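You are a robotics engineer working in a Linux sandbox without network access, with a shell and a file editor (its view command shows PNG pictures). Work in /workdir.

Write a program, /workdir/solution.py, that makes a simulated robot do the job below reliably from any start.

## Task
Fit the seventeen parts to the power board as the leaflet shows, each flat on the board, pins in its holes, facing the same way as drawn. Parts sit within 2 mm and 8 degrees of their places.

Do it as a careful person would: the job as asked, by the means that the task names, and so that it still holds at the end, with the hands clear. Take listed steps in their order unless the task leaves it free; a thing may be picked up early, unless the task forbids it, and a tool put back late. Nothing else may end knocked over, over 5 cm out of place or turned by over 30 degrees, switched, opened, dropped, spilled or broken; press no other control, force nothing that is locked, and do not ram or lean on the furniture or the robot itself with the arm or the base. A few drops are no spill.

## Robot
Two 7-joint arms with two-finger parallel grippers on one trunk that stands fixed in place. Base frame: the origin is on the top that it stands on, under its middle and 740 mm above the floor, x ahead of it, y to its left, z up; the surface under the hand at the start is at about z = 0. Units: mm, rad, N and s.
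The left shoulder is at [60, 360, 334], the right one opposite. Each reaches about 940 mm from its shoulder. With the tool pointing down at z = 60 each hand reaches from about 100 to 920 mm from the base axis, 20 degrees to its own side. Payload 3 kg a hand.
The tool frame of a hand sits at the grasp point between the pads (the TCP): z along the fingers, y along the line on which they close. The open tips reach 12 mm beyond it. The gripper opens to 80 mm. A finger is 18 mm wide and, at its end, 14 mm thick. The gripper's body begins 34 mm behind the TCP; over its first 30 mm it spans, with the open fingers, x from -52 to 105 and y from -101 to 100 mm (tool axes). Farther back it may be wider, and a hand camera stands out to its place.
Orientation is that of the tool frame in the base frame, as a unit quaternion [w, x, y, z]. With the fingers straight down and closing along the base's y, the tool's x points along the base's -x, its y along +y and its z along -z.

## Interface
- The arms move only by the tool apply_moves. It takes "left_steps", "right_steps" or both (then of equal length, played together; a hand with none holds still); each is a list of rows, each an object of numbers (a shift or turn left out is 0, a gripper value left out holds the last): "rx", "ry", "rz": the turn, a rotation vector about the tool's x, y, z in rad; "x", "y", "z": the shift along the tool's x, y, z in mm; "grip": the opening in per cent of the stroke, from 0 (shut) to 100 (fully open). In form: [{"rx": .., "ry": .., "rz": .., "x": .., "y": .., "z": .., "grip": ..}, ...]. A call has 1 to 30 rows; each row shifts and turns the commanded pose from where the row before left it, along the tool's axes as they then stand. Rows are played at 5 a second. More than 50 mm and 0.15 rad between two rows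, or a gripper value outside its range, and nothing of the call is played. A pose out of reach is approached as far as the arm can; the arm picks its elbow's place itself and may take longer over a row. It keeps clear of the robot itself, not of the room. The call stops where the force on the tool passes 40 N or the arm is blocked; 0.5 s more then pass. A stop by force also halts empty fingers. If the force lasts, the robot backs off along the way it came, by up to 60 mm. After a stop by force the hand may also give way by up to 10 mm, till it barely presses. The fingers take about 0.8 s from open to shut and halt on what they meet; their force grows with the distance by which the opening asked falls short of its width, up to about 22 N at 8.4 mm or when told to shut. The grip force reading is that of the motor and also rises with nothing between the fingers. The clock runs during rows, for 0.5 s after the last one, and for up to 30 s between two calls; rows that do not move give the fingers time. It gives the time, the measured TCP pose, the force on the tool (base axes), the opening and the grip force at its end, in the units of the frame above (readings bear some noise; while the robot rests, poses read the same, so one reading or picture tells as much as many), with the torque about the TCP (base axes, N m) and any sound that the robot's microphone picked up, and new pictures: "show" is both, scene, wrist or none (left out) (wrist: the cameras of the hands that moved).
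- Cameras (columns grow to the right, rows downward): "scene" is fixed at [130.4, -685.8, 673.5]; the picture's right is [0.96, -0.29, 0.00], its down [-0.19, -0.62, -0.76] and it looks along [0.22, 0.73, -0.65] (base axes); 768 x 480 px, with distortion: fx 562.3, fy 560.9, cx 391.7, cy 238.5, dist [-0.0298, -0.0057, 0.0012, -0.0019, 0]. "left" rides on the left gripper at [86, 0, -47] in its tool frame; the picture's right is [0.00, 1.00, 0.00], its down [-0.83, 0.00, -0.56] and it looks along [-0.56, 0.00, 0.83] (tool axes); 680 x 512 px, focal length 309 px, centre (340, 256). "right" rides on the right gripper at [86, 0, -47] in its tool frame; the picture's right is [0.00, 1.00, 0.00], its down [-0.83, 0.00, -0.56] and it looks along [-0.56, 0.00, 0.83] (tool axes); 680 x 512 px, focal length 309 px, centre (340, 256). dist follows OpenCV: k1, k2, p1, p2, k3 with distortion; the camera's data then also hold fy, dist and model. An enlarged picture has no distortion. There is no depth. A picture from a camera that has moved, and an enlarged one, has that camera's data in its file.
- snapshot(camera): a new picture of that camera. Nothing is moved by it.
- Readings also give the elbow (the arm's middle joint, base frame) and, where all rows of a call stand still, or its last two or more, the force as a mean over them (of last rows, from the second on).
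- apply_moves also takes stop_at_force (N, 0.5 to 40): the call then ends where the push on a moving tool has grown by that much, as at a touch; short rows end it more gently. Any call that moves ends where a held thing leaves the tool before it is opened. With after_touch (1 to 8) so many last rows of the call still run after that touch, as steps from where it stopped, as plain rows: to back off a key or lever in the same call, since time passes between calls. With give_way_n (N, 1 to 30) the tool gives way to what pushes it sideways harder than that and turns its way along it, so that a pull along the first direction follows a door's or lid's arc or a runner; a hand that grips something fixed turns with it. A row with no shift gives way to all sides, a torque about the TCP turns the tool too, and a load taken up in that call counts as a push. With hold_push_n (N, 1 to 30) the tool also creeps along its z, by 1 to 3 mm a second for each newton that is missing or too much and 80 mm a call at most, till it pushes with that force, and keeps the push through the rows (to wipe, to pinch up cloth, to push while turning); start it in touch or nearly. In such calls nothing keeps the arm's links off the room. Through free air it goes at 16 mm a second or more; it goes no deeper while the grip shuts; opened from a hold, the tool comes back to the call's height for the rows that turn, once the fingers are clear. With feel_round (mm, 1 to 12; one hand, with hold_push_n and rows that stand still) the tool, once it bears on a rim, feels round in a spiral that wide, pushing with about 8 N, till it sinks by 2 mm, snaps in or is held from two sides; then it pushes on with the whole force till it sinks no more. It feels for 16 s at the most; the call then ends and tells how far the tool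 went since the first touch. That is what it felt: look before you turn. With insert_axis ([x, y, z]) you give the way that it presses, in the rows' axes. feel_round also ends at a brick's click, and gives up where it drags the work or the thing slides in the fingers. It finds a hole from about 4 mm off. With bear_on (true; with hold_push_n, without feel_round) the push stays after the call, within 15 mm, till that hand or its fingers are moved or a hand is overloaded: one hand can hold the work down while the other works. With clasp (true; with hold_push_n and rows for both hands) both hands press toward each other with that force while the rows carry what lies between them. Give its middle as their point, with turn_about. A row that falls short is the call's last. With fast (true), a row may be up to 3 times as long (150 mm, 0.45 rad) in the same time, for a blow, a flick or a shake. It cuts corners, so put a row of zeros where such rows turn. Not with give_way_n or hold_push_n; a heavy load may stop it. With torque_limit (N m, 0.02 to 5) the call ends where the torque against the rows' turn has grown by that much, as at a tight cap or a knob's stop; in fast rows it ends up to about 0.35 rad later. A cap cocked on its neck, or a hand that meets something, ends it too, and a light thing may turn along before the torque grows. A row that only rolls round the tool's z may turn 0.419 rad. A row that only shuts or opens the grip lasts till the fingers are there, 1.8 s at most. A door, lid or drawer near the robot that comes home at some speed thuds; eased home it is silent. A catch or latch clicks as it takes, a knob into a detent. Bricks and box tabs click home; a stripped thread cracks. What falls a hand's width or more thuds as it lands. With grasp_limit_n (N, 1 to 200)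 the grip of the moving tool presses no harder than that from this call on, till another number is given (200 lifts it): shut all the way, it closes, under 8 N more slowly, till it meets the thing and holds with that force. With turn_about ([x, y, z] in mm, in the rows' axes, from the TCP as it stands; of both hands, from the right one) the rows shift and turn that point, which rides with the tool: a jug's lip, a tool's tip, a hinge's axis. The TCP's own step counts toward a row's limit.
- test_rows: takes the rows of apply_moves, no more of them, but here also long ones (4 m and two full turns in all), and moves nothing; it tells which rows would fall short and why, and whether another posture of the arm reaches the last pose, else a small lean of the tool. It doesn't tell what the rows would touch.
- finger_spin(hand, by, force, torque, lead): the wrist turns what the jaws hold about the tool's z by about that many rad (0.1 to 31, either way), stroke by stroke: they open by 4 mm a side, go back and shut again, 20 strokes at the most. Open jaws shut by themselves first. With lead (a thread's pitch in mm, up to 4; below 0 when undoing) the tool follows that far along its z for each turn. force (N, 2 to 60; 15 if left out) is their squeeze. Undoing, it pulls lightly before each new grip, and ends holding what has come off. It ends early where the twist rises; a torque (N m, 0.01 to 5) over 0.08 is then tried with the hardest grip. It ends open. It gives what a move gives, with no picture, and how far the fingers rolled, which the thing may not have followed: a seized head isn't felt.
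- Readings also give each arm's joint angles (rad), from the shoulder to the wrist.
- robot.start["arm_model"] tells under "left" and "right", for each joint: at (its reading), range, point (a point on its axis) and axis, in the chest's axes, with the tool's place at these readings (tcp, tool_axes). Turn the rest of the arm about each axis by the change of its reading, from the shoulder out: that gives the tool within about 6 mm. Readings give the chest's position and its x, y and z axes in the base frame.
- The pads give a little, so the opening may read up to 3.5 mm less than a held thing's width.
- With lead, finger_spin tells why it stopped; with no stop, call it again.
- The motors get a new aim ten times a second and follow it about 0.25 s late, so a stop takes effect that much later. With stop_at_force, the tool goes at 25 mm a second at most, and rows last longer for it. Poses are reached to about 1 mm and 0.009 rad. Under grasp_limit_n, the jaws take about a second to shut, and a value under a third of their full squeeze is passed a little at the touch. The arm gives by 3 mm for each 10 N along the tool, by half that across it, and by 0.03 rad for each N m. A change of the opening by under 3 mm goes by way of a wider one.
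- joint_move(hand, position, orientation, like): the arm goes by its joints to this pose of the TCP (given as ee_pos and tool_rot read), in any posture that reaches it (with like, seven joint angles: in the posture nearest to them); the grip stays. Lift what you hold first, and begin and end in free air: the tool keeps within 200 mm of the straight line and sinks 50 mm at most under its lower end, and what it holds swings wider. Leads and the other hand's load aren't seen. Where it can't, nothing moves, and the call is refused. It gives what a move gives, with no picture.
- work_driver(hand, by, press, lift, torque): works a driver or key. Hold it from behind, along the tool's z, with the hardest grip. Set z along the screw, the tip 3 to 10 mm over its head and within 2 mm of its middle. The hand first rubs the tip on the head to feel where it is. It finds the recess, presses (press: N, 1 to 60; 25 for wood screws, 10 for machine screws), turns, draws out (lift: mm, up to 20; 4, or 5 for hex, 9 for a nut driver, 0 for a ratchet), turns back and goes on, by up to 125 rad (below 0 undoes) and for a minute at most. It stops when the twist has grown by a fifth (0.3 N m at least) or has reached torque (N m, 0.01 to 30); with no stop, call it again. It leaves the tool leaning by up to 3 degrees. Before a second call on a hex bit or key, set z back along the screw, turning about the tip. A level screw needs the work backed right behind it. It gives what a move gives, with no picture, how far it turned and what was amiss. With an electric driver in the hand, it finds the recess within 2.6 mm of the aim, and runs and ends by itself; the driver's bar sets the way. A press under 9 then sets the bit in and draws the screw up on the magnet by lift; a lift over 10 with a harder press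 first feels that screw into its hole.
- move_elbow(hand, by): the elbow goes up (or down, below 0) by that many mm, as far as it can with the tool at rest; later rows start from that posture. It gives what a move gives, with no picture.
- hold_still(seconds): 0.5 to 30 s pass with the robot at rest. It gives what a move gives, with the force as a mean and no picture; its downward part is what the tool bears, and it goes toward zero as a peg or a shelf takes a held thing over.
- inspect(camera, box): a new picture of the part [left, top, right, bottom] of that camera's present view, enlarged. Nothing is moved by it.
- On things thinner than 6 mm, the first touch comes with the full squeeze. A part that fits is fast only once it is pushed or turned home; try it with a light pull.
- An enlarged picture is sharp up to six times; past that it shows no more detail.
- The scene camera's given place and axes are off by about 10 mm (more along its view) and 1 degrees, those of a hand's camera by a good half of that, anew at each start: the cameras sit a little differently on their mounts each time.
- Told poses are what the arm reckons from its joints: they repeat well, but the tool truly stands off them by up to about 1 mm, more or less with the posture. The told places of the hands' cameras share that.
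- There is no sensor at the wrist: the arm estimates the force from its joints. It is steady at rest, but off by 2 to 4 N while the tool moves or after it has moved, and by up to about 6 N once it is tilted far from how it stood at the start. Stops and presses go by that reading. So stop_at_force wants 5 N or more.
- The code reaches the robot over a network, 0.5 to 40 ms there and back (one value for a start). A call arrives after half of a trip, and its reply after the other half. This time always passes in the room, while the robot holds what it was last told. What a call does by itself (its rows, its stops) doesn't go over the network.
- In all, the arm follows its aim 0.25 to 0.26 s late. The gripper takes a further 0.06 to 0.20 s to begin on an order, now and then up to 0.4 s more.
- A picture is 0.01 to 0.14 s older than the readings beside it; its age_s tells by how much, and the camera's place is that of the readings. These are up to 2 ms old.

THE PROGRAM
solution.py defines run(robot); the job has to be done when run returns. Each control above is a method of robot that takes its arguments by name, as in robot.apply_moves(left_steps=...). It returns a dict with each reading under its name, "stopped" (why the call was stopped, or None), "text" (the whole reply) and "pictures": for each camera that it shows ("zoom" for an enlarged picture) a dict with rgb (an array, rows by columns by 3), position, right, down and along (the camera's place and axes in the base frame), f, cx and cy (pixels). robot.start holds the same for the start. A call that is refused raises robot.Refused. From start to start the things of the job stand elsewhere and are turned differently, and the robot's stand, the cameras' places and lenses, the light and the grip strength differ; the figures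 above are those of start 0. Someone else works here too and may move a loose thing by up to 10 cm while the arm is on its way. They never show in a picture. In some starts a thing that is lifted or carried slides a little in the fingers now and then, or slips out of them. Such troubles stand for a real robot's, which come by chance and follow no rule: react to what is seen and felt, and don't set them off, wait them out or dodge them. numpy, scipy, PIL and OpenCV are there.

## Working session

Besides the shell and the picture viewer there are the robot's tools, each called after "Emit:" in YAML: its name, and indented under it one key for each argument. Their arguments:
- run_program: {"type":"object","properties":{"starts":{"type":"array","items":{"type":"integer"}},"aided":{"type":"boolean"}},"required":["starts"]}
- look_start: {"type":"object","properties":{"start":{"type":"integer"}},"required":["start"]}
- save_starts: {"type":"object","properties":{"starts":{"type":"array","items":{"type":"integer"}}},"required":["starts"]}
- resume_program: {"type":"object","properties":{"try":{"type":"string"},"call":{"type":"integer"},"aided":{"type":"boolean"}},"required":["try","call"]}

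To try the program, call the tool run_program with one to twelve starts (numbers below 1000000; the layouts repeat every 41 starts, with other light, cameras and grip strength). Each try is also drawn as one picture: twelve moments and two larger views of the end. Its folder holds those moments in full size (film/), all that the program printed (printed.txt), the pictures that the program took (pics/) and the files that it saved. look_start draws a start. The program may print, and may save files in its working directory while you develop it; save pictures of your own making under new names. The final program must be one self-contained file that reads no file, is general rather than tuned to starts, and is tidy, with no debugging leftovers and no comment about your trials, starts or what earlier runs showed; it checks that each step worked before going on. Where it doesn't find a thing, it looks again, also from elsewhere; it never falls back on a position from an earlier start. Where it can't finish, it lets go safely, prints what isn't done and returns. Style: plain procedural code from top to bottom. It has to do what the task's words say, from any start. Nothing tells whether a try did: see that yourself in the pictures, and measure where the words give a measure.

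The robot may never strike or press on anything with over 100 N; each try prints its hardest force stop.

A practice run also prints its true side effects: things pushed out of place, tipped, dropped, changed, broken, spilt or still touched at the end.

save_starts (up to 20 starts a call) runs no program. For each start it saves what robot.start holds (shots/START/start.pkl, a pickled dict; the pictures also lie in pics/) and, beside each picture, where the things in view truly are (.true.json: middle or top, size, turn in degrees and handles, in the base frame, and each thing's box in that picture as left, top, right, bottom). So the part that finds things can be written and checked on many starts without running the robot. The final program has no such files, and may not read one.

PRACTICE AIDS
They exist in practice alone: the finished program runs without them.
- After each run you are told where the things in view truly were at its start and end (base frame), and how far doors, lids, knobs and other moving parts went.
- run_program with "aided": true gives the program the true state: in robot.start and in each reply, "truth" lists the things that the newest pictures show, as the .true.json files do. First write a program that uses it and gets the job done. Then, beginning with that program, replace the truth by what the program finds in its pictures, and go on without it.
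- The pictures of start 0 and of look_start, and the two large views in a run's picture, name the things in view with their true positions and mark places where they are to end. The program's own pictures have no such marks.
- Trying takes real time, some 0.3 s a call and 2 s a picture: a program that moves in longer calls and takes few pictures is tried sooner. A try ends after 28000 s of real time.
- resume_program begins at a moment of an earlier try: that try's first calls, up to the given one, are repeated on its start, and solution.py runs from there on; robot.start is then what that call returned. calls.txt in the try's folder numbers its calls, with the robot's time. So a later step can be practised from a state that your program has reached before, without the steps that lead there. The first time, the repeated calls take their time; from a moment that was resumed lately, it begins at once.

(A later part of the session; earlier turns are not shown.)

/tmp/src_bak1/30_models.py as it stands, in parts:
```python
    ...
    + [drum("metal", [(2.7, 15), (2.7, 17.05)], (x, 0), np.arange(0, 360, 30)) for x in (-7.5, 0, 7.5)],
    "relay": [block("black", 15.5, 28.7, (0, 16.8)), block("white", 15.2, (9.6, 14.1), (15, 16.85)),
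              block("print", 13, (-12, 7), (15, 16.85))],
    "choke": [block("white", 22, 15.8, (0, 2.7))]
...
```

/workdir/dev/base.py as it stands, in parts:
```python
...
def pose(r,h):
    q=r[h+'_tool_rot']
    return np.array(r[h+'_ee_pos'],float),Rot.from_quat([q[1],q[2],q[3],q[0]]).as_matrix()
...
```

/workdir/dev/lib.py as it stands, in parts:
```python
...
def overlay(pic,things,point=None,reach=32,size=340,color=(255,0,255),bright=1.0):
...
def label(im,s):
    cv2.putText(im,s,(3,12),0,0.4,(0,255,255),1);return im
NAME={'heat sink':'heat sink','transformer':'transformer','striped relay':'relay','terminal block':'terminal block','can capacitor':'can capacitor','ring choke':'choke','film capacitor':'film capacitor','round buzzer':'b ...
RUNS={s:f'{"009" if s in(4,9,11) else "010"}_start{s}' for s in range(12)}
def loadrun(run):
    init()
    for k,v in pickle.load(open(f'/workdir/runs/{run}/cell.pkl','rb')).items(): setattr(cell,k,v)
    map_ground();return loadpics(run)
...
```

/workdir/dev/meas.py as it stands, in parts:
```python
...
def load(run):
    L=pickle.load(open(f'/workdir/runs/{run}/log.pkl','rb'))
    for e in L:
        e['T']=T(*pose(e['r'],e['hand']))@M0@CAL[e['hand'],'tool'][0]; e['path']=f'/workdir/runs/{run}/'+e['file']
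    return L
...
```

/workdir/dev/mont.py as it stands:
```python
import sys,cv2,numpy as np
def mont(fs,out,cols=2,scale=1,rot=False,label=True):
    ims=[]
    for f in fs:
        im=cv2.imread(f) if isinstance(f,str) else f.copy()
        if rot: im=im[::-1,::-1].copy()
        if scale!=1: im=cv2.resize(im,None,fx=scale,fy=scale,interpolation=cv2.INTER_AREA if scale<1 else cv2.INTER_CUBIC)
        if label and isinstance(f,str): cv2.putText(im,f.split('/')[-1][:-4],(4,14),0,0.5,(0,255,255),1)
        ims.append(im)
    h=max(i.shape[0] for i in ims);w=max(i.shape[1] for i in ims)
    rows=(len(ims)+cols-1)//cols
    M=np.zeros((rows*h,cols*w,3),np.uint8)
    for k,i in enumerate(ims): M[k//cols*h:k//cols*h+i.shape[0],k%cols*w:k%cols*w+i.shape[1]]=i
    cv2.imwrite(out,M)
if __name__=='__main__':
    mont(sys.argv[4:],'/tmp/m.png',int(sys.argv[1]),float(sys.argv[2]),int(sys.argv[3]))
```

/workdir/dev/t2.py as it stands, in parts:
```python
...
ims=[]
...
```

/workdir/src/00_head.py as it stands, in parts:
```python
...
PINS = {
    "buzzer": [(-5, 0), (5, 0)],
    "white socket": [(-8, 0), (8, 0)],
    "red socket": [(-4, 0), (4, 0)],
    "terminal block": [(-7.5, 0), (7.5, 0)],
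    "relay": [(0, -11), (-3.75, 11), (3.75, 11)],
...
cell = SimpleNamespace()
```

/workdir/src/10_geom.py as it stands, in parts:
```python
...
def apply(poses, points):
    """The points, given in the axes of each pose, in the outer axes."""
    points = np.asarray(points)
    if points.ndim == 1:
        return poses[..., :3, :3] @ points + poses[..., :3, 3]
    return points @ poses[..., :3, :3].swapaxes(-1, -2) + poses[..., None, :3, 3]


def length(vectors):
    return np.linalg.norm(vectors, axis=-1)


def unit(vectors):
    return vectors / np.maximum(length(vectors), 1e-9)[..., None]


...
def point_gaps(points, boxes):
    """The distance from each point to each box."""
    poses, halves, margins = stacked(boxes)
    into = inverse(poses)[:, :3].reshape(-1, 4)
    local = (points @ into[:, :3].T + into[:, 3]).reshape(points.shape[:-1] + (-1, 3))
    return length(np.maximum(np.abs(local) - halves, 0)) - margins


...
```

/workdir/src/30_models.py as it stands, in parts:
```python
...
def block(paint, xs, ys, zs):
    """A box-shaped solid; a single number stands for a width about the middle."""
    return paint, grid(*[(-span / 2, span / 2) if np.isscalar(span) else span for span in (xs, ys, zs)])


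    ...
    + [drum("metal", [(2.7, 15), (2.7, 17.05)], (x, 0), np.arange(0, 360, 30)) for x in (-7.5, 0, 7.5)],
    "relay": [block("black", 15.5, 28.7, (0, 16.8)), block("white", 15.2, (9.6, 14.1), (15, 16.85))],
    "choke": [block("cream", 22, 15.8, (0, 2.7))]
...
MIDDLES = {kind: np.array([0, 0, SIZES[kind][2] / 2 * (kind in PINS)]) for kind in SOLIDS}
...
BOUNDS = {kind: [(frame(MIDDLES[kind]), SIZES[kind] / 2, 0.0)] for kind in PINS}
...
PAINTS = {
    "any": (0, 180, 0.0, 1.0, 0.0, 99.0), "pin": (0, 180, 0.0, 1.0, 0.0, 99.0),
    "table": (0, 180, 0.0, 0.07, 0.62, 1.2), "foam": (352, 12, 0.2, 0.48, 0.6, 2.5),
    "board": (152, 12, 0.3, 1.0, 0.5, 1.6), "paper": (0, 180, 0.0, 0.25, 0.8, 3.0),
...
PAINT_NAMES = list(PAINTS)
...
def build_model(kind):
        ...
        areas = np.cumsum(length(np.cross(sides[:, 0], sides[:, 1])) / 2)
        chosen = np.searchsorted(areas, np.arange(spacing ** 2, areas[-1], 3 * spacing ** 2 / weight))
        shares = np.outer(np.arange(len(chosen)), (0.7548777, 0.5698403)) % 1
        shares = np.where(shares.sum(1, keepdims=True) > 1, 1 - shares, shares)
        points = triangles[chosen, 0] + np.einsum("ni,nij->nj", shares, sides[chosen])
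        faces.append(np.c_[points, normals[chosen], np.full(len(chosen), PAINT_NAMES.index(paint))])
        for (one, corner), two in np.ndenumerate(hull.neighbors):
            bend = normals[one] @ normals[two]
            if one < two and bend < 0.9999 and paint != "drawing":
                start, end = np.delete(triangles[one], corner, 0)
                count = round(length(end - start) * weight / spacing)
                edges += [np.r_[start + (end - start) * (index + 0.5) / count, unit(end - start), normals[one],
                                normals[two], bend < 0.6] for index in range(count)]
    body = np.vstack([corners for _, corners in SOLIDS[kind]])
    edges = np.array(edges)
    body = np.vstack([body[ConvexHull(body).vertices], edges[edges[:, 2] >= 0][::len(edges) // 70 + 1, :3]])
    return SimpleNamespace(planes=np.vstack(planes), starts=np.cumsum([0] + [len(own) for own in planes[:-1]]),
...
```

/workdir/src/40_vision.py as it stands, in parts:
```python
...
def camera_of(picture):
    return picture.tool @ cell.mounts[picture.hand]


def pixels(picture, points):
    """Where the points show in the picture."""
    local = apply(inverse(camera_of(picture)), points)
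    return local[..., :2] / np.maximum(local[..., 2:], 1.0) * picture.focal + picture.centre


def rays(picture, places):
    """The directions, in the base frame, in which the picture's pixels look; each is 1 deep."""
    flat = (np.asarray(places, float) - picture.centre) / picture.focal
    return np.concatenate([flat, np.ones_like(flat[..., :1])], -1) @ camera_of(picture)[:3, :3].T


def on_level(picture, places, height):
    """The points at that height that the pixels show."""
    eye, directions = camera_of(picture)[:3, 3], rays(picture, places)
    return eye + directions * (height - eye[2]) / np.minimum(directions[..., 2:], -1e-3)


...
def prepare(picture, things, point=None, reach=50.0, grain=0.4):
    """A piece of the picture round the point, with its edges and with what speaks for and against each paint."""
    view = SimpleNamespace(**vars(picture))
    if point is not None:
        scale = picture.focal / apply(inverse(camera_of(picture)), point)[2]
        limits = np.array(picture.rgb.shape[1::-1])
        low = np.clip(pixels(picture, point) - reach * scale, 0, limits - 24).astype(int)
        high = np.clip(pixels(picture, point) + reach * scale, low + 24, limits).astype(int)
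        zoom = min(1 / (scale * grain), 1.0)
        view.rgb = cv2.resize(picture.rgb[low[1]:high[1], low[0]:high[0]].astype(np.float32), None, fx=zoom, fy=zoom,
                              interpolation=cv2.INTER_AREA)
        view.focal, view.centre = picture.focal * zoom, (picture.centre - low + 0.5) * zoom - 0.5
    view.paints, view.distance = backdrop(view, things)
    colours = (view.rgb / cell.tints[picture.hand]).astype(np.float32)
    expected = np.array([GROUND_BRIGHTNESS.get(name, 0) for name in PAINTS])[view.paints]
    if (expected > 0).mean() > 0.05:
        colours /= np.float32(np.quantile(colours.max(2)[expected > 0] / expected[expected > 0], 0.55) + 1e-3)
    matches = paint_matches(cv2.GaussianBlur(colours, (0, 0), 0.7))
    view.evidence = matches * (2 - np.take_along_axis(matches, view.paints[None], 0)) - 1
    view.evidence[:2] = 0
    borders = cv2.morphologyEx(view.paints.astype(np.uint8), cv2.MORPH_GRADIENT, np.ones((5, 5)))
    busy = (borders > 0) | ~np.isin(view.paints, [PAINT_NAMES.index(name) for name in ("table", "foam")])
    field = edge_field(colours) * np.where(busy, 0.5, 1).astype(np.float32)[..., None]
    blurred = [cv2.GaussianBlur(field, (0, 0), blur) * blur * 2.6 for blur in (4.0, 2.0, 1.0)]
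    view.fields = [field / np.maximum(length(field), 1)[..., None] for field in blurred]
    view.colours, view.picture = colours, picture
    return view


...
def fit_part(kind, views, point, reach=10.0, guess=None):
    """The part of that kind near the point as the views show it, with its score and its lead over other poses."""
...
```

```bash
cd /workdir && cat > /tmp/a.py <<'E'
exec(open('/workdir/dev/lib.py').read())
R=pickle.load(open('/tmp/t3.pkl','rb'));ims=[]
for x in R:
    f=x['f']
    if f.kind=='heat sink':
        print(x['s'],x['t'],f.pose[2,:3])
        if x['bad']:
            P=loadrun(RUNS[x['s']]);c=apply(f.pose,MIDDLES[f.kind])
            for p in P:
                if np.all(np.abs(pixels(p,c)-(340,256))<(300,220)) and p.focal>400: ims.append(label(overlay(p,[f],c,size=300,reach=32,bright=1.4),p.file))
mont(ims[-15:],'/tmp/m.png',5)
E
python3 /tmp/a.py | cut -c1-200
```

```text
0 {'name': 'heat sink', 'centre': [474.0, 347.0, 7.0], 'size': [35.0, 14.0, 42.0], 'yaw': 95.0, 'tilt': 90, 'foot_top_z': [0.0, 14.0]} [0.02 1.   0.  ]
0 {'name': 'heat sink', 'centre': [253.0, 431.0, 16.0], 'size': [35.0, 14.0, 42.0], 'yaw': 28.0, 'tilt': 68, 'foot_top_z': [-2.0, 35.0]} [-0.22  0.91  0.36]
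1 {'name': 'heat sink', 'centre': [146.0, 67.0, 7.0], 'size': [35.0, 14.0, 42.0], 'yaw': 51.0, 'tilt': 90, 'foot_top_z': [0.0, 14.0]} [ 0.    1.   -0.01]
1 {'name': 'heat sink', 'centre': [304.0, 472.0, 7.0], 'size': [35.0, 14.0, 42.0], 'yaw': -177.0, 'tilt': 90, 'foot_top_z': [0.0, 14.0]} [-0.03  1.   -0.  ]
2 {'name': 'heat sink', 'centre': [196.0, 239.0, 7.0], 'size': [35.0, 14.0, 42.0], 'yaw': -46.0, 'tilt': 90, 'foot_top_z': [0.0, 14.0]} [0.02 1.   0.  ]
3 {'name': 'heat sink', 'centre': [315.0, 279.0, 25.0], 'size': [35.0, 14.0, 42.0], 'yaw': 58.0, 'tilt': 90, 'foot_top_z': [18.0, 32.0]} [-0.    1.   -0.01]
3 {'name': 'heat sink', 'centre': [241.0, 362.0, 7.0], 'size': [35.0, 14.0, 42.0], 'yaw': 119.0, 'tilt': 90, 'foot_top_z': [0.0, 14.0]} [0.01 1.   0.  ]
4 {'name': 'heat sink', 'centre': [282.0, 71.0, 21.0], 'size': [35.0, 14.0, 42.0], 'yaw': -17.0, 'tilt': 1, 'foot_top_z': [0.0, 43.0]} [-0.01 -0.03  1.  ]
4 {'name': 'heat sink', 'centre': [98.0, 132.0, 7.0], 'size': [35.0, 14.0, 42.0], 'yaw': 145.0, 'tilt': 90, 'foot_top_z': [0.0, 14.0]} [-0.01  1.   -0.  ]
5 {'name': 'heat sink', 'centre': [221.0, 304.0, 15.0], 'size': [35.0, 14.0, 42.0], 'yaw': -175.0, 'tilt': 90, 'foot_top_z': [0.0, 31.0]} [-0.55  0.84  0.  ]
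5 {'name': 'heat sink', 'centre': [397.0, 428.0, 7.0], 'size': [35.0, 14.0, 42.0], 'yaw': 110.0, 'tilt': 90, 'foot_top_z': [0.0, 14.0]} [0. 1. 0.]
6 {'name': 'heat sink', 'centre': [438.0, 345.0, 16.0], 'size': [35.0, 14.0, 42.0], 'yaw': -70.0, 'tilt': 62, 'foot_top_z': [-2.0, 34.0]} [-0.13  0.88  0.46]
6 {'name': 'heat sink', 'centre': [195.0, 387.0, 7.0], 'size': [35.0, 14.0, 42.0], 'yaw': -85.0, 'tilt': 90, 'foot_top_z': [0.0, 14.0]} [-0.02  1.    0.  ]
7 {'name': 'heat sink', 'centre': [199.0, 92.0, 15.0], 'size': [35.0, 14.0, 42.0], 'yaw': -108.0, 'tilt': 60, 'foot_top_z': [-2.0, 31.0]} [0.   0.86 0.51]
7 {'name': 'heat sink', 'centre': [435.0, 101.0, 7.0], 'size': [35.0, 14.0, 42.0], 'yaw': 100.0, 'tilt': 90, 'foot_top_z': [0.0, 14.0]} [ 0.    1.   -0.01]
8 {'name': 'heat sink', 'centre': [431.0, 154.0, 7.0], 'size': [35.0, 14.0, 42.0], 'yaw': 67.0, 'tilt': 90, 'foot_top_z': [0.0, 14.0]} [ 0.  1. -0.]
8 {'name': 'heat sink', 'centre': [341.0, 407.0, 7.0], 'size': [35.0, 14.0, 42.0], 'yaw': -34.0, 'tilt': 90, 'foot_top_z': [0.0, 14.0]} [ 0.    1.   -0.01]
9 {'name': 'heat sink', 'centre': [472.0, 193.0, 7.0], 'size': [35.0, 14.0, 42.0], 'yaw': 125.0, 'tilt': 90, 'foot_top_z': [0.0, 14.0]} [-0.  1.  0.]
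9 {'name': 'heat sink', 'centre': [311.0, 275.0, 19.0], 'size': [35.0, 14.0, 42.0], 'yaw': -150.0, 'tilt': 113, 'foot_top_z': [0.0, 38.0]} [ 0.26  0.88 -0.4 ]
10 {'name': 'heat sink', 'centre': [447.0, 332.0, 7.0], 'size': [35.0, 14.0, 42.0], 'yaw': 148.0, 'tilt': 90, 'foot_top_z': [0.0, 14.0]} [0.01 1.   0.01]
10 {'name': 'heat sink', 'centre': [450.0, 386.0, 7.0], 'size': [35.0, 14.0, 42.0], 'yaw': -169.0, 'tilt': 90, 'foot_top_z': [0.0, 14.0]} [-0.01  1.   -0.  ]
11 {'name': 'heat sink', 'centre': [208.0, -232.0, 7.0], 'size': [35.0, 14.0, 42.0], 'yaw': 42.0, 'tilt': 90, 'foot_top_z': [0.0, 14.0]} [0.   1.   0.02]
11 {'name': 'heat sink', 'centre': [427.0, -130.0, 7.0], 'size': [35.0, 14.0, 42.0], 'yaw': 28.0, 'tilt': 90, 'foot_top_z': [0.0, 14.0]} [ 0.  1. -0.]
```

View /tmp/m.png

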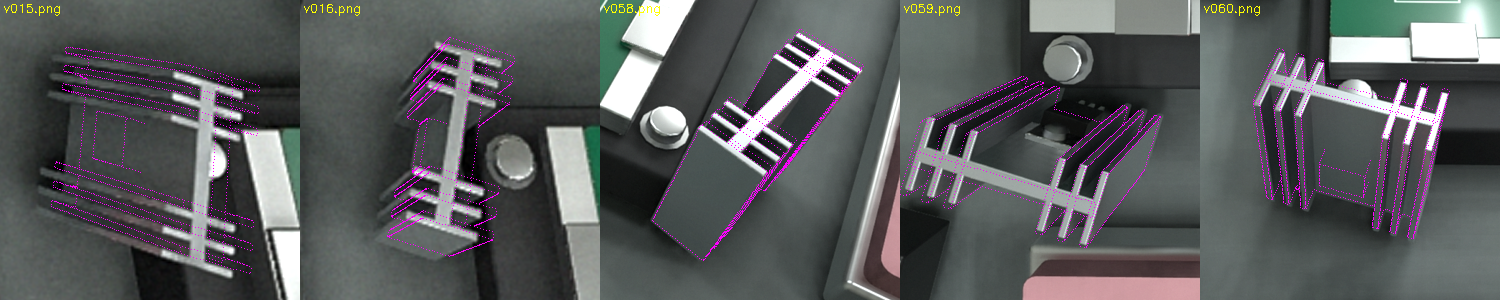

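```bash
cd /workdir && cat > src/55_find.py <<'E'
# ---------------------------------------------------------------- finding the parts

# The paints that give parts away, the plainest first: how much of it must show, and the kinds that it may mean.
MARKS = {"yellow": (0.2, ["film capacitor", "transformer"]), "blue": (0.12, ["can capacitor"]),
         "copper": (0.1, ["choke"]), "green": (0.2, ["terminal block"]), "red": (0.15, ["red socket"]),
         "ivory": (0.15, ["white socket"]), "black": (0.25, ["relay", "buzzer"]), "metal": (0.12, ["heat sink"])}


def middle_of(part):
    return apply(part.pose, MIDDLES[part.kind])


def hints(picture):
    """The places where the picture shows something that may be a part: its paint, how plainly, and where."""
    view = prepare(picture, cell.fixtures + cell.parts)
    scale = picture.focal / np.median(view.distance)
    plain = np.isin(view.paints, [PAINT_NAMES.index(name) for name in ("table", "foam")])
    free = ~np.isin(view.paints, [PAINT_NAMES.index(name) for name in ("any", "paper", "drawing")])
    found = []
    for paint, (least, _) in MARKS.items():
        shown = length(view.fields[2]) * plain if paint == "metal" else view.evidence[PAINT_NAMES.index(paint)]
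        heat = cv2.GaussianBlur(np.maximum(shown, 0) * free, (0, 0), scale * (10 if paint == "metal" else 5))
        tops = (heat > least) & (heat == cv2.dilate(heat, np.ones((int(10 * scale) * 2 + 1,) * 2)))
        for row, column in np.argwhere(tops):
            point = camera_of(picture)[:3, 3] + unit(rays(picture, (column, row))) * (view.distance[row, column] - 11)
            found.append((paint, heat[row, column], point))
    return found


def views_of(point, pictures, things, reach=45.0, grain=0.5):
    """Up to three views of the point, all from the hand whose pictures show it best."""
    rooms = [np.minimum(spot, (680, 512) - spot).min() for spot in (pixels(picture, point) for picture in pictures)]
    ranked = [pictures[index] for index in np.argsort(rooms)[::-1] if rooms[index] > 20]
    return [prepare(picture, things, point, reach, grain) for picture in ranked if picture.hand == ranked[0].hand][:3]
E
cat > dev/t5.py <<'E'
exec(open('/workdir/dev/lib.py').read())
from multiprocessing import Pool
def one(s):
    P=loadrun(RUNS[s]);T=[p for p in P if p.tag=='tile'];tr=[]
    for p in P:
        if isinstance(p.tag,dict) and p.tag not in tr: tr.append(p.tag)
    t0=time.time();H=[h for p in T for h in hints(p)];dt=time.time()-t0
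    out=[]
    for t in tr:
        k=NAME[t['name']];m=[(h[1],length(h[2][:2]-t['centre'][:2])) for h in H if k in MARKS[h[0]][1] and length(h[2][:2]-t['centre'][:2])<22]
        out.append((k,s,*(max(m) if m else (0,99))))
    C=np.array([t['centre'] for t in tr]);F={}
    for h in sorted(H,key=lambda h:-h[1]):
        if length(C-h[2]).min()>24 and all(length(h[2]-o[2])>15 for o in F.get(h[0],[])): F.setdefault(h[0],[]).append(h)
    print(s,round(dt,1),{k:(len(v),round(float(v[0][1]),2)) for k,v in F.items()})
    return out
R=sum(Pool(2).map(one,range(12),1),[])
for k in PINS:
    r=sorted([x[2:]+x[1:2] for x in R if x[0]==k])
    if r: print(k,np.round(r[:4],2).tolist(),'med',np.median(r,0)[:2],'dist',np.sort(np.array(r)[:,1])[-3:])
E
time python3 dev/t5.py
```

```text
0 4.4 {'black': (47, 1.0), 'ivory': (49, 0.98), 'red': (2, 0.91), 'blue': (5, 0.78), 'copper': (2, 0.65), 'metal': (65, 0.52), 'yellow': (1, 0.46), 'green': (1, 0.33)}
2 4.2 {'black': (31, 1.0), 'ivory': (44, 0.97), 'red': (1, 0.73), 'metal': (53, 0.49)}
4 4.6 {'ivory': (40, 1.0), 'black': (36, 1.0), 'red': (1, 0.89), 'metal': (58, 0.51)}
7 4.5 {'black': (33, 1.0), 'ivory': (35, 0.95), 'red': (1, 0.85), 'metal': (65, 0.52)}
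9 4.4 {'black': (34, 1.0), 'red': (1, 0.93), 'ivory': (29, 0.88), 'metal': (53, 0.61), 'copper': (1, 0.11)}
11 4.4 {'black': (31, 1.0), 'ivory': (54, 0.97), 'red': (1, 0.87), 'metal': (61, 0.52)}
buzzer [[0.63, 8.41, 3.0], [0.81, 4.02, 9.0], [0.83, 2.29, 7.0], [0.84, 1.9, 11.0]] med [0.87 3.45] dist [6.38 8.41 8.93]
white socket [[0.57, 4.62, 7.0], [0.74, 0.9, 9.0], [0.77, 1.04, 1.0], [0.77, 0.75, 0.0]] med [0.83 1.28] dist [3.25 3.75 4.62]
terminal block [[0.79, 4.83, 5.0], [0.82, 3.78, 1.0], [0.83, 5.32, 2.0], [0.83, 5.46, 4.0]] med [0.94 4.06] dist [7.95 9.05 9.16]
relay [[0.7, 16.43, 1.0], [0.81, 13.0, 7.0], [0.81, 7.38, 5.0], [0.82, 9.13, 4.0]] med [0.95 8.62] dist [15.16 16.43 18.14]
choke [[0.63, 3.98, 5.0], [0.64, 6.19, 9.0], [0.64, 3.77, 2.0], [0.66, 4.95, 6.0]] med [0.69 5.38] dist [ 8.01  9.66 10.74]
film capacitor [[0.99, 2.86, 2.0], [0.99, 4.9, 10.0], [0.99, 2.36, 7.0], [0.99, 1.5, 4.0]] med [1.   2.75] dist [4.48 4.65 4.9 ]
transformer [[0.77, 6.65, 1.0], [0.8, 11.45, 10.0], [0.84, 7.12, 2.0], [0.84, 14.61, 11.0]] med [0.93 6.95] dist [12.99 13.65 14.61]
can capacitor [[0.88, 5.7, 0.0], [0.93, 2.3, 0.0], [0.94, 2.92, 10.0], [0.96, 10.52, 6.0]] med [0.99 2.56] dist [ 9.23 10.52 11.95]
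heat sink [[0.46, 11.39, 4.0], [0.47, 10.69, 2.0], [0.49, 10.58, 7.0], [0.52, 12.15, 10.0]] med [ 0.55 12.69] dist [20.47 20.74 21.88]
real	0m32.127s
user	1m0.912s
sys	0m2.396s
```

```bash
cd /workdir && cat > /tmp/a.py <<'E'
exec(open('/workdir/dev/lib.py').read())
P=loadrun(RUNS[int(sys.argv[1])]);T=[p for p in P if p.tag=='tile'];ims=[]
TH=dict(yellow=.4,blue=.4,copper=.3,green=.4,red=.4,ivory=.35,black=.45,metal=.33)
for p in T[::2][:9]:
    im=p.rgb[::-1,::-1,::-1].copy()
    for pa,h,pt in hints(p):
        if h>TH[pa]: u=((679,511)-pixels(p,pt)).astype(int);cv2.putText(im,f'{pa[0]}{h*10:.0f}',tuple(u-(8,-4)),0,.55,(0,255,255),1)
    ims.append(cv2.resize(im,None,fx=.8,fy=.8,interpolation=cv2.INTER_AREA))
mont(ims,'/tmp/m.png',3)
E
python3 /tmp/a.py 4
```

```text
(no output)
```

View /tmp/m.png

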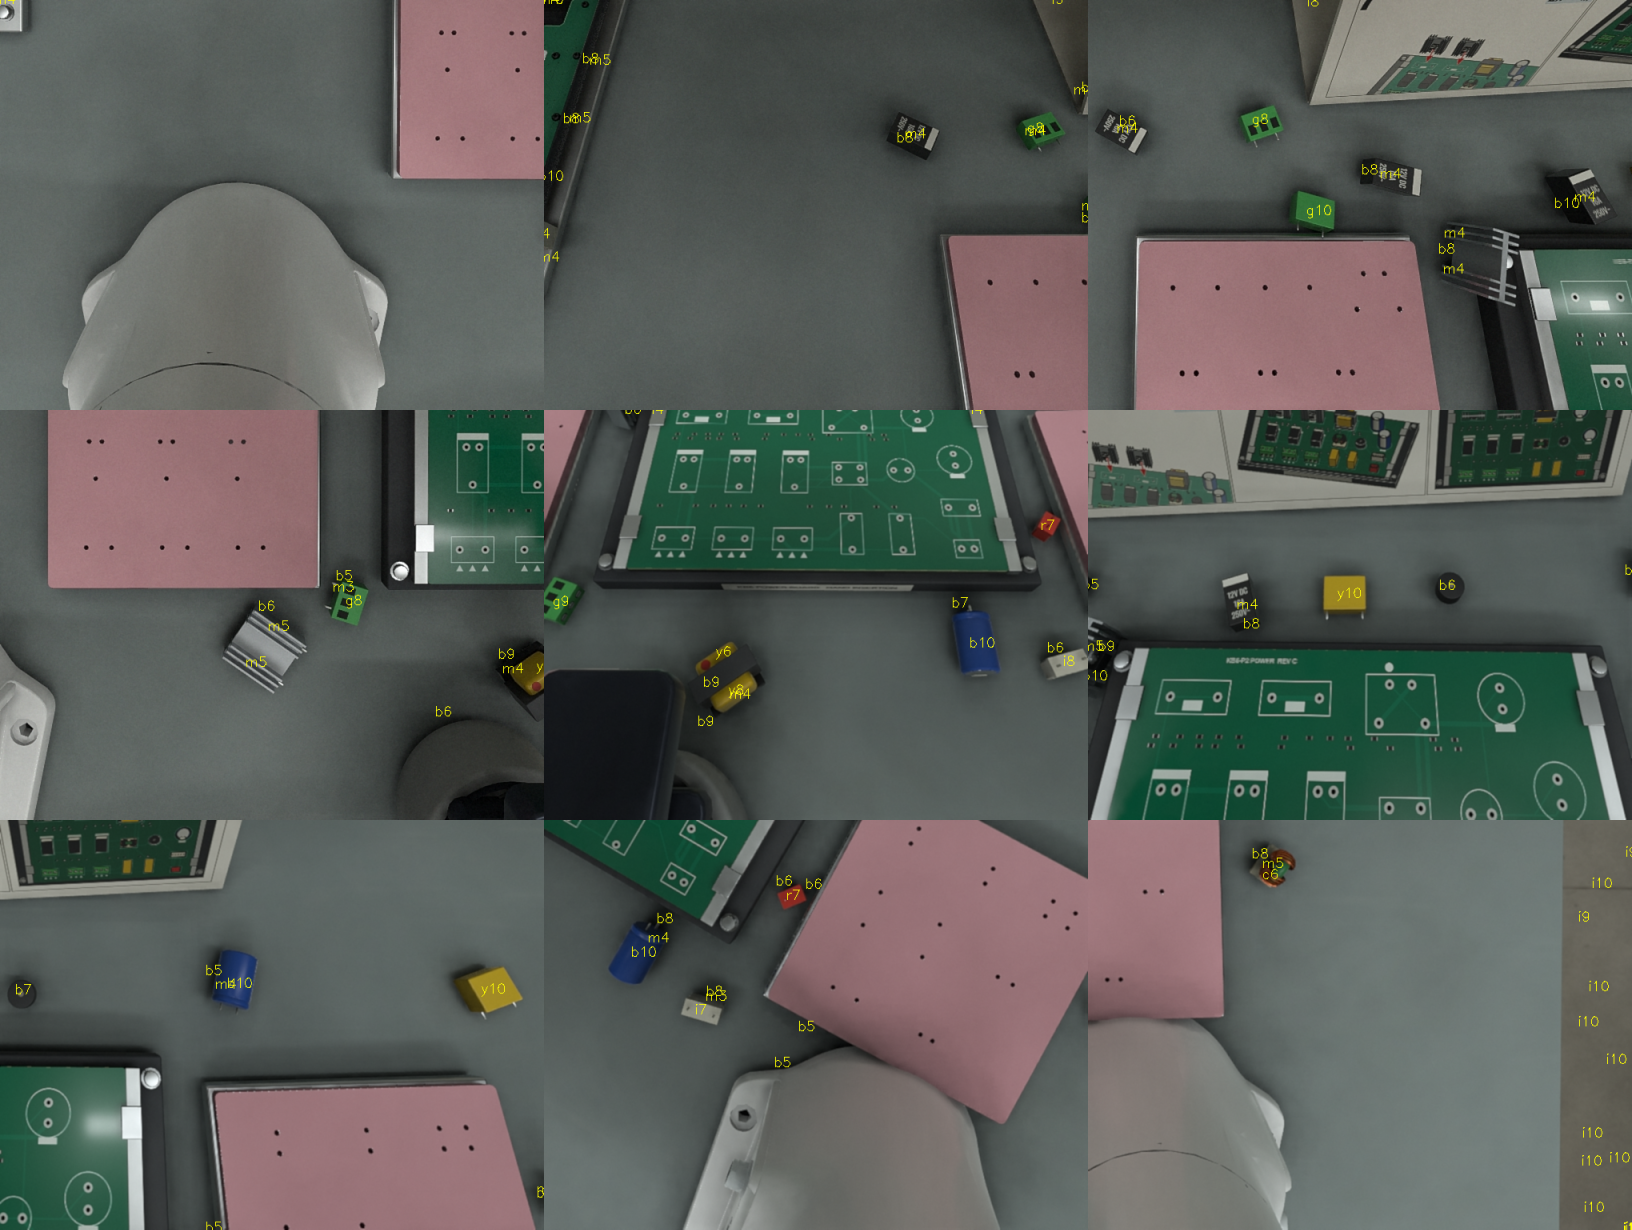

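```bash
cd /workdir && cat > src/55_find.py <<'E'
# ---------------------------------------------------------------- finding the parts

# The paints that give parts away, the plainest first: how much of it must show, and the kinds that it may mean.
MARKS = {"yellow": (0.3, ["film capacitor", "transformer"]), "blue": (0.25, ["can capacitor"]),
         "copper": (0.2, ["choke"]), "green": (0.3, ["terminal block"]), "red": (0.25, ["red socket"]),
         "ivory": (0.25, ["white socket"]), "metal": (0.17, ["heat sink"]), "black": (0.35, ["relay", "buzzer"])}


def middle_of(part):
    return apply(part.pose, MIDDLES[part.kind])


def hints(picture):
    """The places where the picture shows something that may be a part: its paint, how plainly, and where."""
    view = prepare(picture, cell.fixtures + cell.parts, on_level(picture, (340, 256), 0), 1000, 0.7)
    scale = view.focal / np.median(view.distance)
    plain = np.isin(view.paints, [PAINT_NAMES.index(name) for name in ("table", "foam")])
    free = ~np.isin(view.paints, [PAINT_NAMES.index(name) for name in ("any", "paper", "drawing")])
    found = []
    for paint, (least, _) in MARKS.items():
        shown = length(view.fields[2]) * plain if paint == "metal" else view.evidence[PAINT_NAMES.index(paint)]
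        size = scale * (10 if paint == "metal" else 5)
        heat = cv2.GaussianBlur(np.maximum(shown, 0) * free, (0, 0), size, borderType=cv2.BORDER_CONSTANT)
        heat -= cv2.blur(heat, (int(12 * size),) * 2)
        tops = (heat > least) & (heat == cv2.dilate(heat, np.ones((int(10 * scale) * 2 + 1,) * 2)))
        for row, column in np.argwhere(tops):
            point = camera_of(view)[:3, 3] + unit(rays(view, (column, row))) * (view.distance[row, column] - 12)
            aside = np.maximum(np.abs(point - cell.fixtures[0].pose[:3, 3])[:2] - (190, 480), 0).sum()
            if aside < 110:
                found.append((paint, heat[row, column] - aside / 300, point))
    return found


def views_of(point, pictures, things, reach=45.0, grain=0.5):
    """Up to three views of the point, all from the hand whose pictures show it best."""
    rooms = [np.minimum(spot, (680, 512) - spot).min() for spot in (pixels(picture, point) for picture in pictures)]
    ranked = [pictures[index] for index in np.argsort(rooms)[::-1] if rooms[index] > 0]
    ranked = [picture for picture in ranked if picture.hand == ranked[0].hand]
    return [prepare(picture, things, point, reach, grain) for picture in ranked[:3]]
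E
cat > dev/t5.py <<'E'
exec(open('/workdir/dev/lib.py').read())
from multiprocessing import Pool
def one(s):
    P=loadrun(RUNS[s]);T=[p for p in P if p.tag=='tile'];tr=[]
    for p in P:
        if isinstance(p.tag,dict) and p.tag not in tr: tr.append(p.tag)
    t0=time.time();H=[h for p in T for h in hints(p)];out=[];C=np.array([t['centre'] for t in tr]);tried=[]
    for paint,heat,pt in sorted(H,key=lambda h:(list(MARKS).index(h[0]),-h[1])):
        if any(paint==o and length(pt-q)<12 for o,q in tried): continue
        if cell.parts and point_gaps(pt,[(t.pose@BOUNDS[t.kind][0][0],BOUNDS[t.kind][0][1],0) for t in cell.parts]).min()<5: continue
        tried.append((paint,pt));V=views_of(pt,T,cell.fixtures+cell.parts)
        if not V: continue
        fs=sorted([fit_part(k,V,pt,10) for k in MARKS[paint][1]],key=lambda f:-f.score)
        j=length(C[:,:2]-middle_of(fs[0])[:2]).argmin();tk=NAME[tr[j]['name']] if length(C[j,:2]-middle_of(fs[0])[:2])<12 else ('red socket' if paint=='red' and heat>.45 else None)
        out.append((s,paint,heat,tk,fs,pt))
        for f in fs:
            if f.kind==tk: cell.parts.append(f)
    print(s,len(cell.parts),len(out),round(time.time()-t0),flush=True)
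    return out
R=sum(Pool(2).map(one,range(12),1),[]);pickle.dump(R,open('/tmp/t5.pkl','wb'))
for k in PINS:
    fs=[(f,x) for x in R for f in x[4] if f.kind==k]
    d=lambda L:' '.join(f'{f.score:.0f}/{f.quality:.2f}(s{x[0]}{(x[3] or "-")[:2]})' for f,x in L)
    print(k,'TRUE',d(sorted([a for a in fs if a[1][3]==k],key=lambda a:a[0].quality)[:4]),'| FALSE',d(sorted([a for a in fs if a[1][3]!=k],key=lambda a:-a[0].quality)[:5]))
E
time python3 dev/t5.py
```

```text
1 18 66 56
0 23 85 67
2 18 75 43
3 20 79 50
4 18 80 48
5 19 86 49
6 18 74 42
7 18 63 35
8 17 62 34
9 17 57 33
10 18 69 37
11 19 78 40
buzzer TRUE 14/0.11(s5bu) 70/0.48(s6bu) 80/0.54(s9bu) 84/0.56(s1bu) | FALSE 9/0.53(s0-) 39/0.51(s6-) 38/0.50(s10-) 41/0.48(s8-) 36/0.46(s10-)
white socket TRUE 93/0.45(s2wh) 84/0.48(s4wh) 88/0.50(s7wh) 87/0.53(s9wh) | FALSE 33/0.77(s7-) 41/0.72(s8-) 70/0.66(s1-) 36/0.65(s4-) 92/0.65(s10-)
red socket TRUE 70/0.42(s3re) 60/0.45(s2re) 82/0.50(s6re) 80/0.52(s11re) | FALSE 
terminal block TRUE 39/0.17(s7te) 102/0.36(s9te) 137/0.46(s4te) 128/0.51(s0te) | FALSE -9/-0.25(s7ch) -4/-0.30(s3ch)
relay TRUE -28/-0.53(s11re) -15/-0.35(s11re) -31/-0.26(s6re) -20/-0.14(s10re) | FALSE 125/0.50(s11-) 67/0.50(s4-) 68/0.47(s5-) 55/0.47(s6-) 62/0.46(s7-)
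choke TRUE 28/0.07(s6ch) 112/0.33(s4ch) 121/0.36(s10ch) 126/0.38(s11ch) | FALSE 
film capacitor TRUE 155/0.58(s3fi) 183/0.64(s9fi) 150/0.69(s10fi) 158/0.69(s9fi) | FALSE 119/0.47(s3tr) 2/0.33(s10tr) 41/0.23(s5tr) 39/0.21(s8tr) 34/0.20(s10tr)
transformer TRUE -41/-0.37(s5tr) -26/-0.26(s0tr) -27/-0.19(s7tr) -28/-0.17(s0tr) | FALSE -12/-0.03(s9fi) -33/-0.06(s2fi) -43/-0.08(s7fi) -48/-0.09(s11fi) -54/-0.09(s9fi)
can capacitor TRUE -11/-0.68(s0ca) -56/-0.60(s0ca) 7/0.03(s0ca) 114/0.42(s0ca) | FALSE 
heat sink TRUE 28/0.09(s3he) 93/0.15(s3he) 244/0.31(s6he) 195/0.34(s4he) | FALSE 121/0.91(s4-) 56/0.83(s1-) 386/0.82(s1-) 153/0.73(s3-) 233/0.61(s3-)
real	4m41.293s
user	8m53.649s
sys	0m2.989s
```

```bash
cd /workdir && cat > /tmp/a.py <<'E'
exec(open('/workdir/dev/lib.py').read())
R=pickle.load(open('/tmp/t5.pkl','rb'));S=[]
for k in('buzzer','white socket','relay','heat sink'):
    S+=sorted([(f,x) for x in R for f in x[4][:1] if f.kind==k and x[3]!=k],key=lambda a:-a[0].score)[:8]
    print(k,np.sort([f.score for x in R for f in x[4] if f.kind==k and x[3]==k]).round()[:16])
ims={}
for s in range(12):
    P=loadrun(RUNS[s]);T=[p for p in P if p.tag=='tile']
    for i,(f,x) in enumerate(S):
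        if x[0]==s:
            V=views_of(x[5],T,cell.fixtures);r=middle_of(f)-cell.fixtures[0].pose[:3,3]
            ims[i]=label(overlay(V[0].picture,[f],middle_of(f),size=210,reach=45,bright=1.3),f's{s} {f.score:.0f}/{f.quality:.2f} n{len(V)} {r[0]:.0f},{r[1]:.0f}')
mont([ims[i] for i in sorted(ims)],'/tmp/m.png',8)
E
python3 /tmp/a.py
```

```text
buzzer [ 14.  70.  80.  84.  89.  93.  94.  97.  99. 102. 110. 117. 122.]
white socket [ 84.  85.  85.  87.  87.  88.  93.  95.  97.  97. 107. 110.]
relay [-31. -28. -20. -16. -15.   4.  13.  30.  43.  47.  63.  66.  76.  77.  78.  83.]
heat sink [ 28.  93. 195. 243. 244. 307. 320. 338. 342. 343. 348. 353. 358. 365. 368. 404.]
```

View /tmp/m.png

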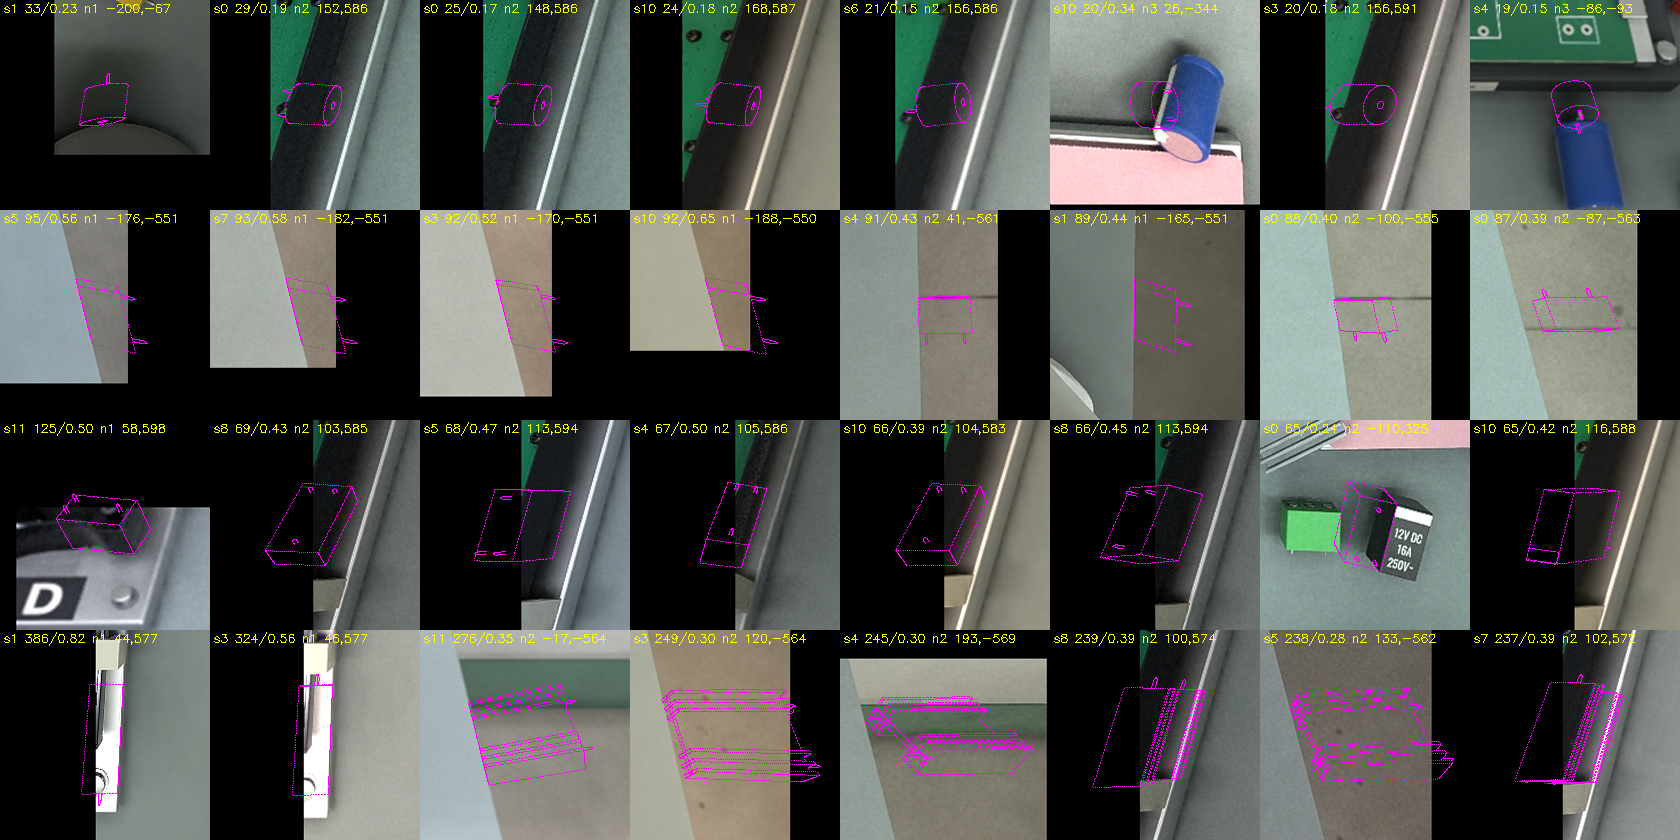

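```bash
cd /workdir && cat > /tmp/a.py <<'E'
exec(open('/workdir/dev/lib.py').read())
R=pickle.load(open('/tmp/t3.pkl','rb'))
r=sorted([x for x in R if x['f'].kind=='relay'],key=lambda x:x['f'].quality)[:8]
mont([i for x in r for i in x['ims'][:2]],'/tmp/m.png',8)
E
python3 /tmp/a.py; cp /tmp/m.png /tmp/m1.png
python3 - <<'E'
p='src/30_models.py';s=open(p).read()
s=s.replace('''block("white", 15.2, (9.6, 14.1), (15, 16.85))],''','''block("white", 15.2, (9.6, 14.1), (15, 16.85)),
              block("print", 12, (-12, 7), (15, 16.85))],''')
s=s.replace('paint != "drawing"','paint not in ("print", "drawing")')
s=s.replace('''    "any": (0, 180, 0.0, 1.0, 0.0, 99.0), "pin": (0, 180, 0.0, 1.0, 0.0, 99.0),
''','''    "any": (0, 180, 0.0, 1.0, 0.0, 99.0), "pin": (0, 180, 0.0, 1.0, 0.0, 99.0), "print": (0, 180, 0.0, 1.0, 0.0, 99.0),
''')
open(p,'w').write(s)
p='src/40_vision.py';s=open(p).read()
s=s.replace('view.evidence[:2] = 0','view.evidence[:PAINT_NAMES.index("table")] = 0')
open(p,'w').write(s)
E
python3 dev/t3.py 2 relay
```

```text
relay           36/36 dt 0.26 d [ 0.05  0.03 -0.23] [0.6  0.57 0.18] tilt/yaw [1.41 0.42] q [0.04 0.55] lead [ 0. 30. 49.]
```

View /tmp/m1.png

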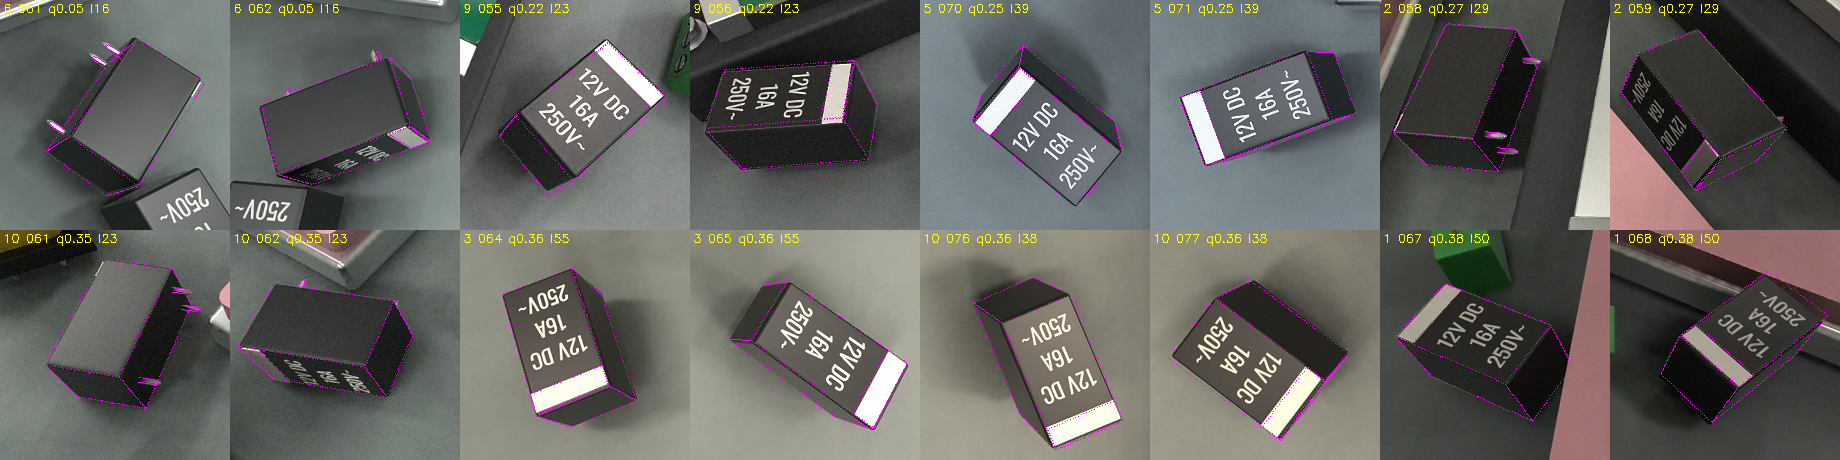

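```bash
cd /workdir && python3 - <<'E'
p='src/30_models.py';s=open(p).read()
s=s.replace('''(15, 16.85)),
              block("print", 12, (-12, 7), (15, 16.85))],''','''(15, 16.85))],''')
s=s.replace('paint not in ("print", "drawing")','paint != "drawing"').replace(' "print": (0, 180, 0.0, 1.0, 0.0, 99.0),','')
open(p,'w').write(s)
E
for v in 0.8 1.0; do sed -i -E "s/\"black\": \(0, 180, 0.0, 0.3, 0.0, [0-9.]+\), \"iron\": \(0, 180, 0.0, 0.3, 0.0, [0-9.]+\)/\"black\": (0, 180, 0.0, 0.3, 0.0, $v), \"iron\": (0, 180, 0.0, 0.3, 0.0, $v)/" src/30_models.py; python3 dev/t3.py 2 relay buzzer transf term; done
```

```text
buzzer          12/12 dt 0.23 d [ 0.07 -0.11  0.19] [0.56 0.45 0.17] tilt/yaw [1.57 0.  ] q [0.66 0.8 ] lead [15. 25. 30.]
terminal block  36/36 dt 0.27 d [-0.03  0.23 -0.49] [0.6  0.67 0.28] tilt/yaw [0.98 0.43] q [0.51 0.71] lead [19. 36. 48.]
relay           35/36 dt 0.25 d [ 0.07  0.05 -0.22] [0.61 0.57 0.18] tilt/yaw [1.48 0.4 ] q [0.27 0.57] lead [15. 37. 52.]
transformer     12/12 dt 0.70 d [ 0.01 -0.14 -0.44] [0.49 0.47 0.28] tilt/yaw [0.6  0.44] q [0.44 0.56] lead [24. 26. 36.]
0 relay    [174.4 233.1  11.1] yaw -27.5 tilt 11.9 s 126 q 0.47 lead 12 | err [ 1.4 -0.9  0.1] 12 -2
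buzzer          12/12 dt 0.22 d [ 0.07 -0.11  0.22] [0.57 0.45 0.19] tilt/yaw [1.55 0.  ] q [0.66 0.81] lead [12. 23. 29.]
terminal block  36/36 dt 0.27 d [-0.03  0.23 -0.5 ] [0.6  0.67 0.28] tilt/yaw [0.98 0.43] q [0.51 0.71] lead [19. 36. 48.]
relay           35/36 dt 0.24 d [ 0.06  0.05 -0.23] [0.6  0.57 0.19] tilt/yaw [1.48 0.41] q [0.33 0.6 ] lead [15. 35. 53.]
transformer     12/12 dt 0.67 d [ 0.01 -0.14 -0.44] [0.49 0.46 0.28] tilt/yaw [0.59 0.43] q [0.45 0.56] lead [18. 28. 35.]
0 relay    [174.4 233.1  11.1] yaw -27.5 tilt 11.9 s 132 q 0.49 lead 12 | err [ 1.4 -0.9  0.1] 12 -2
```

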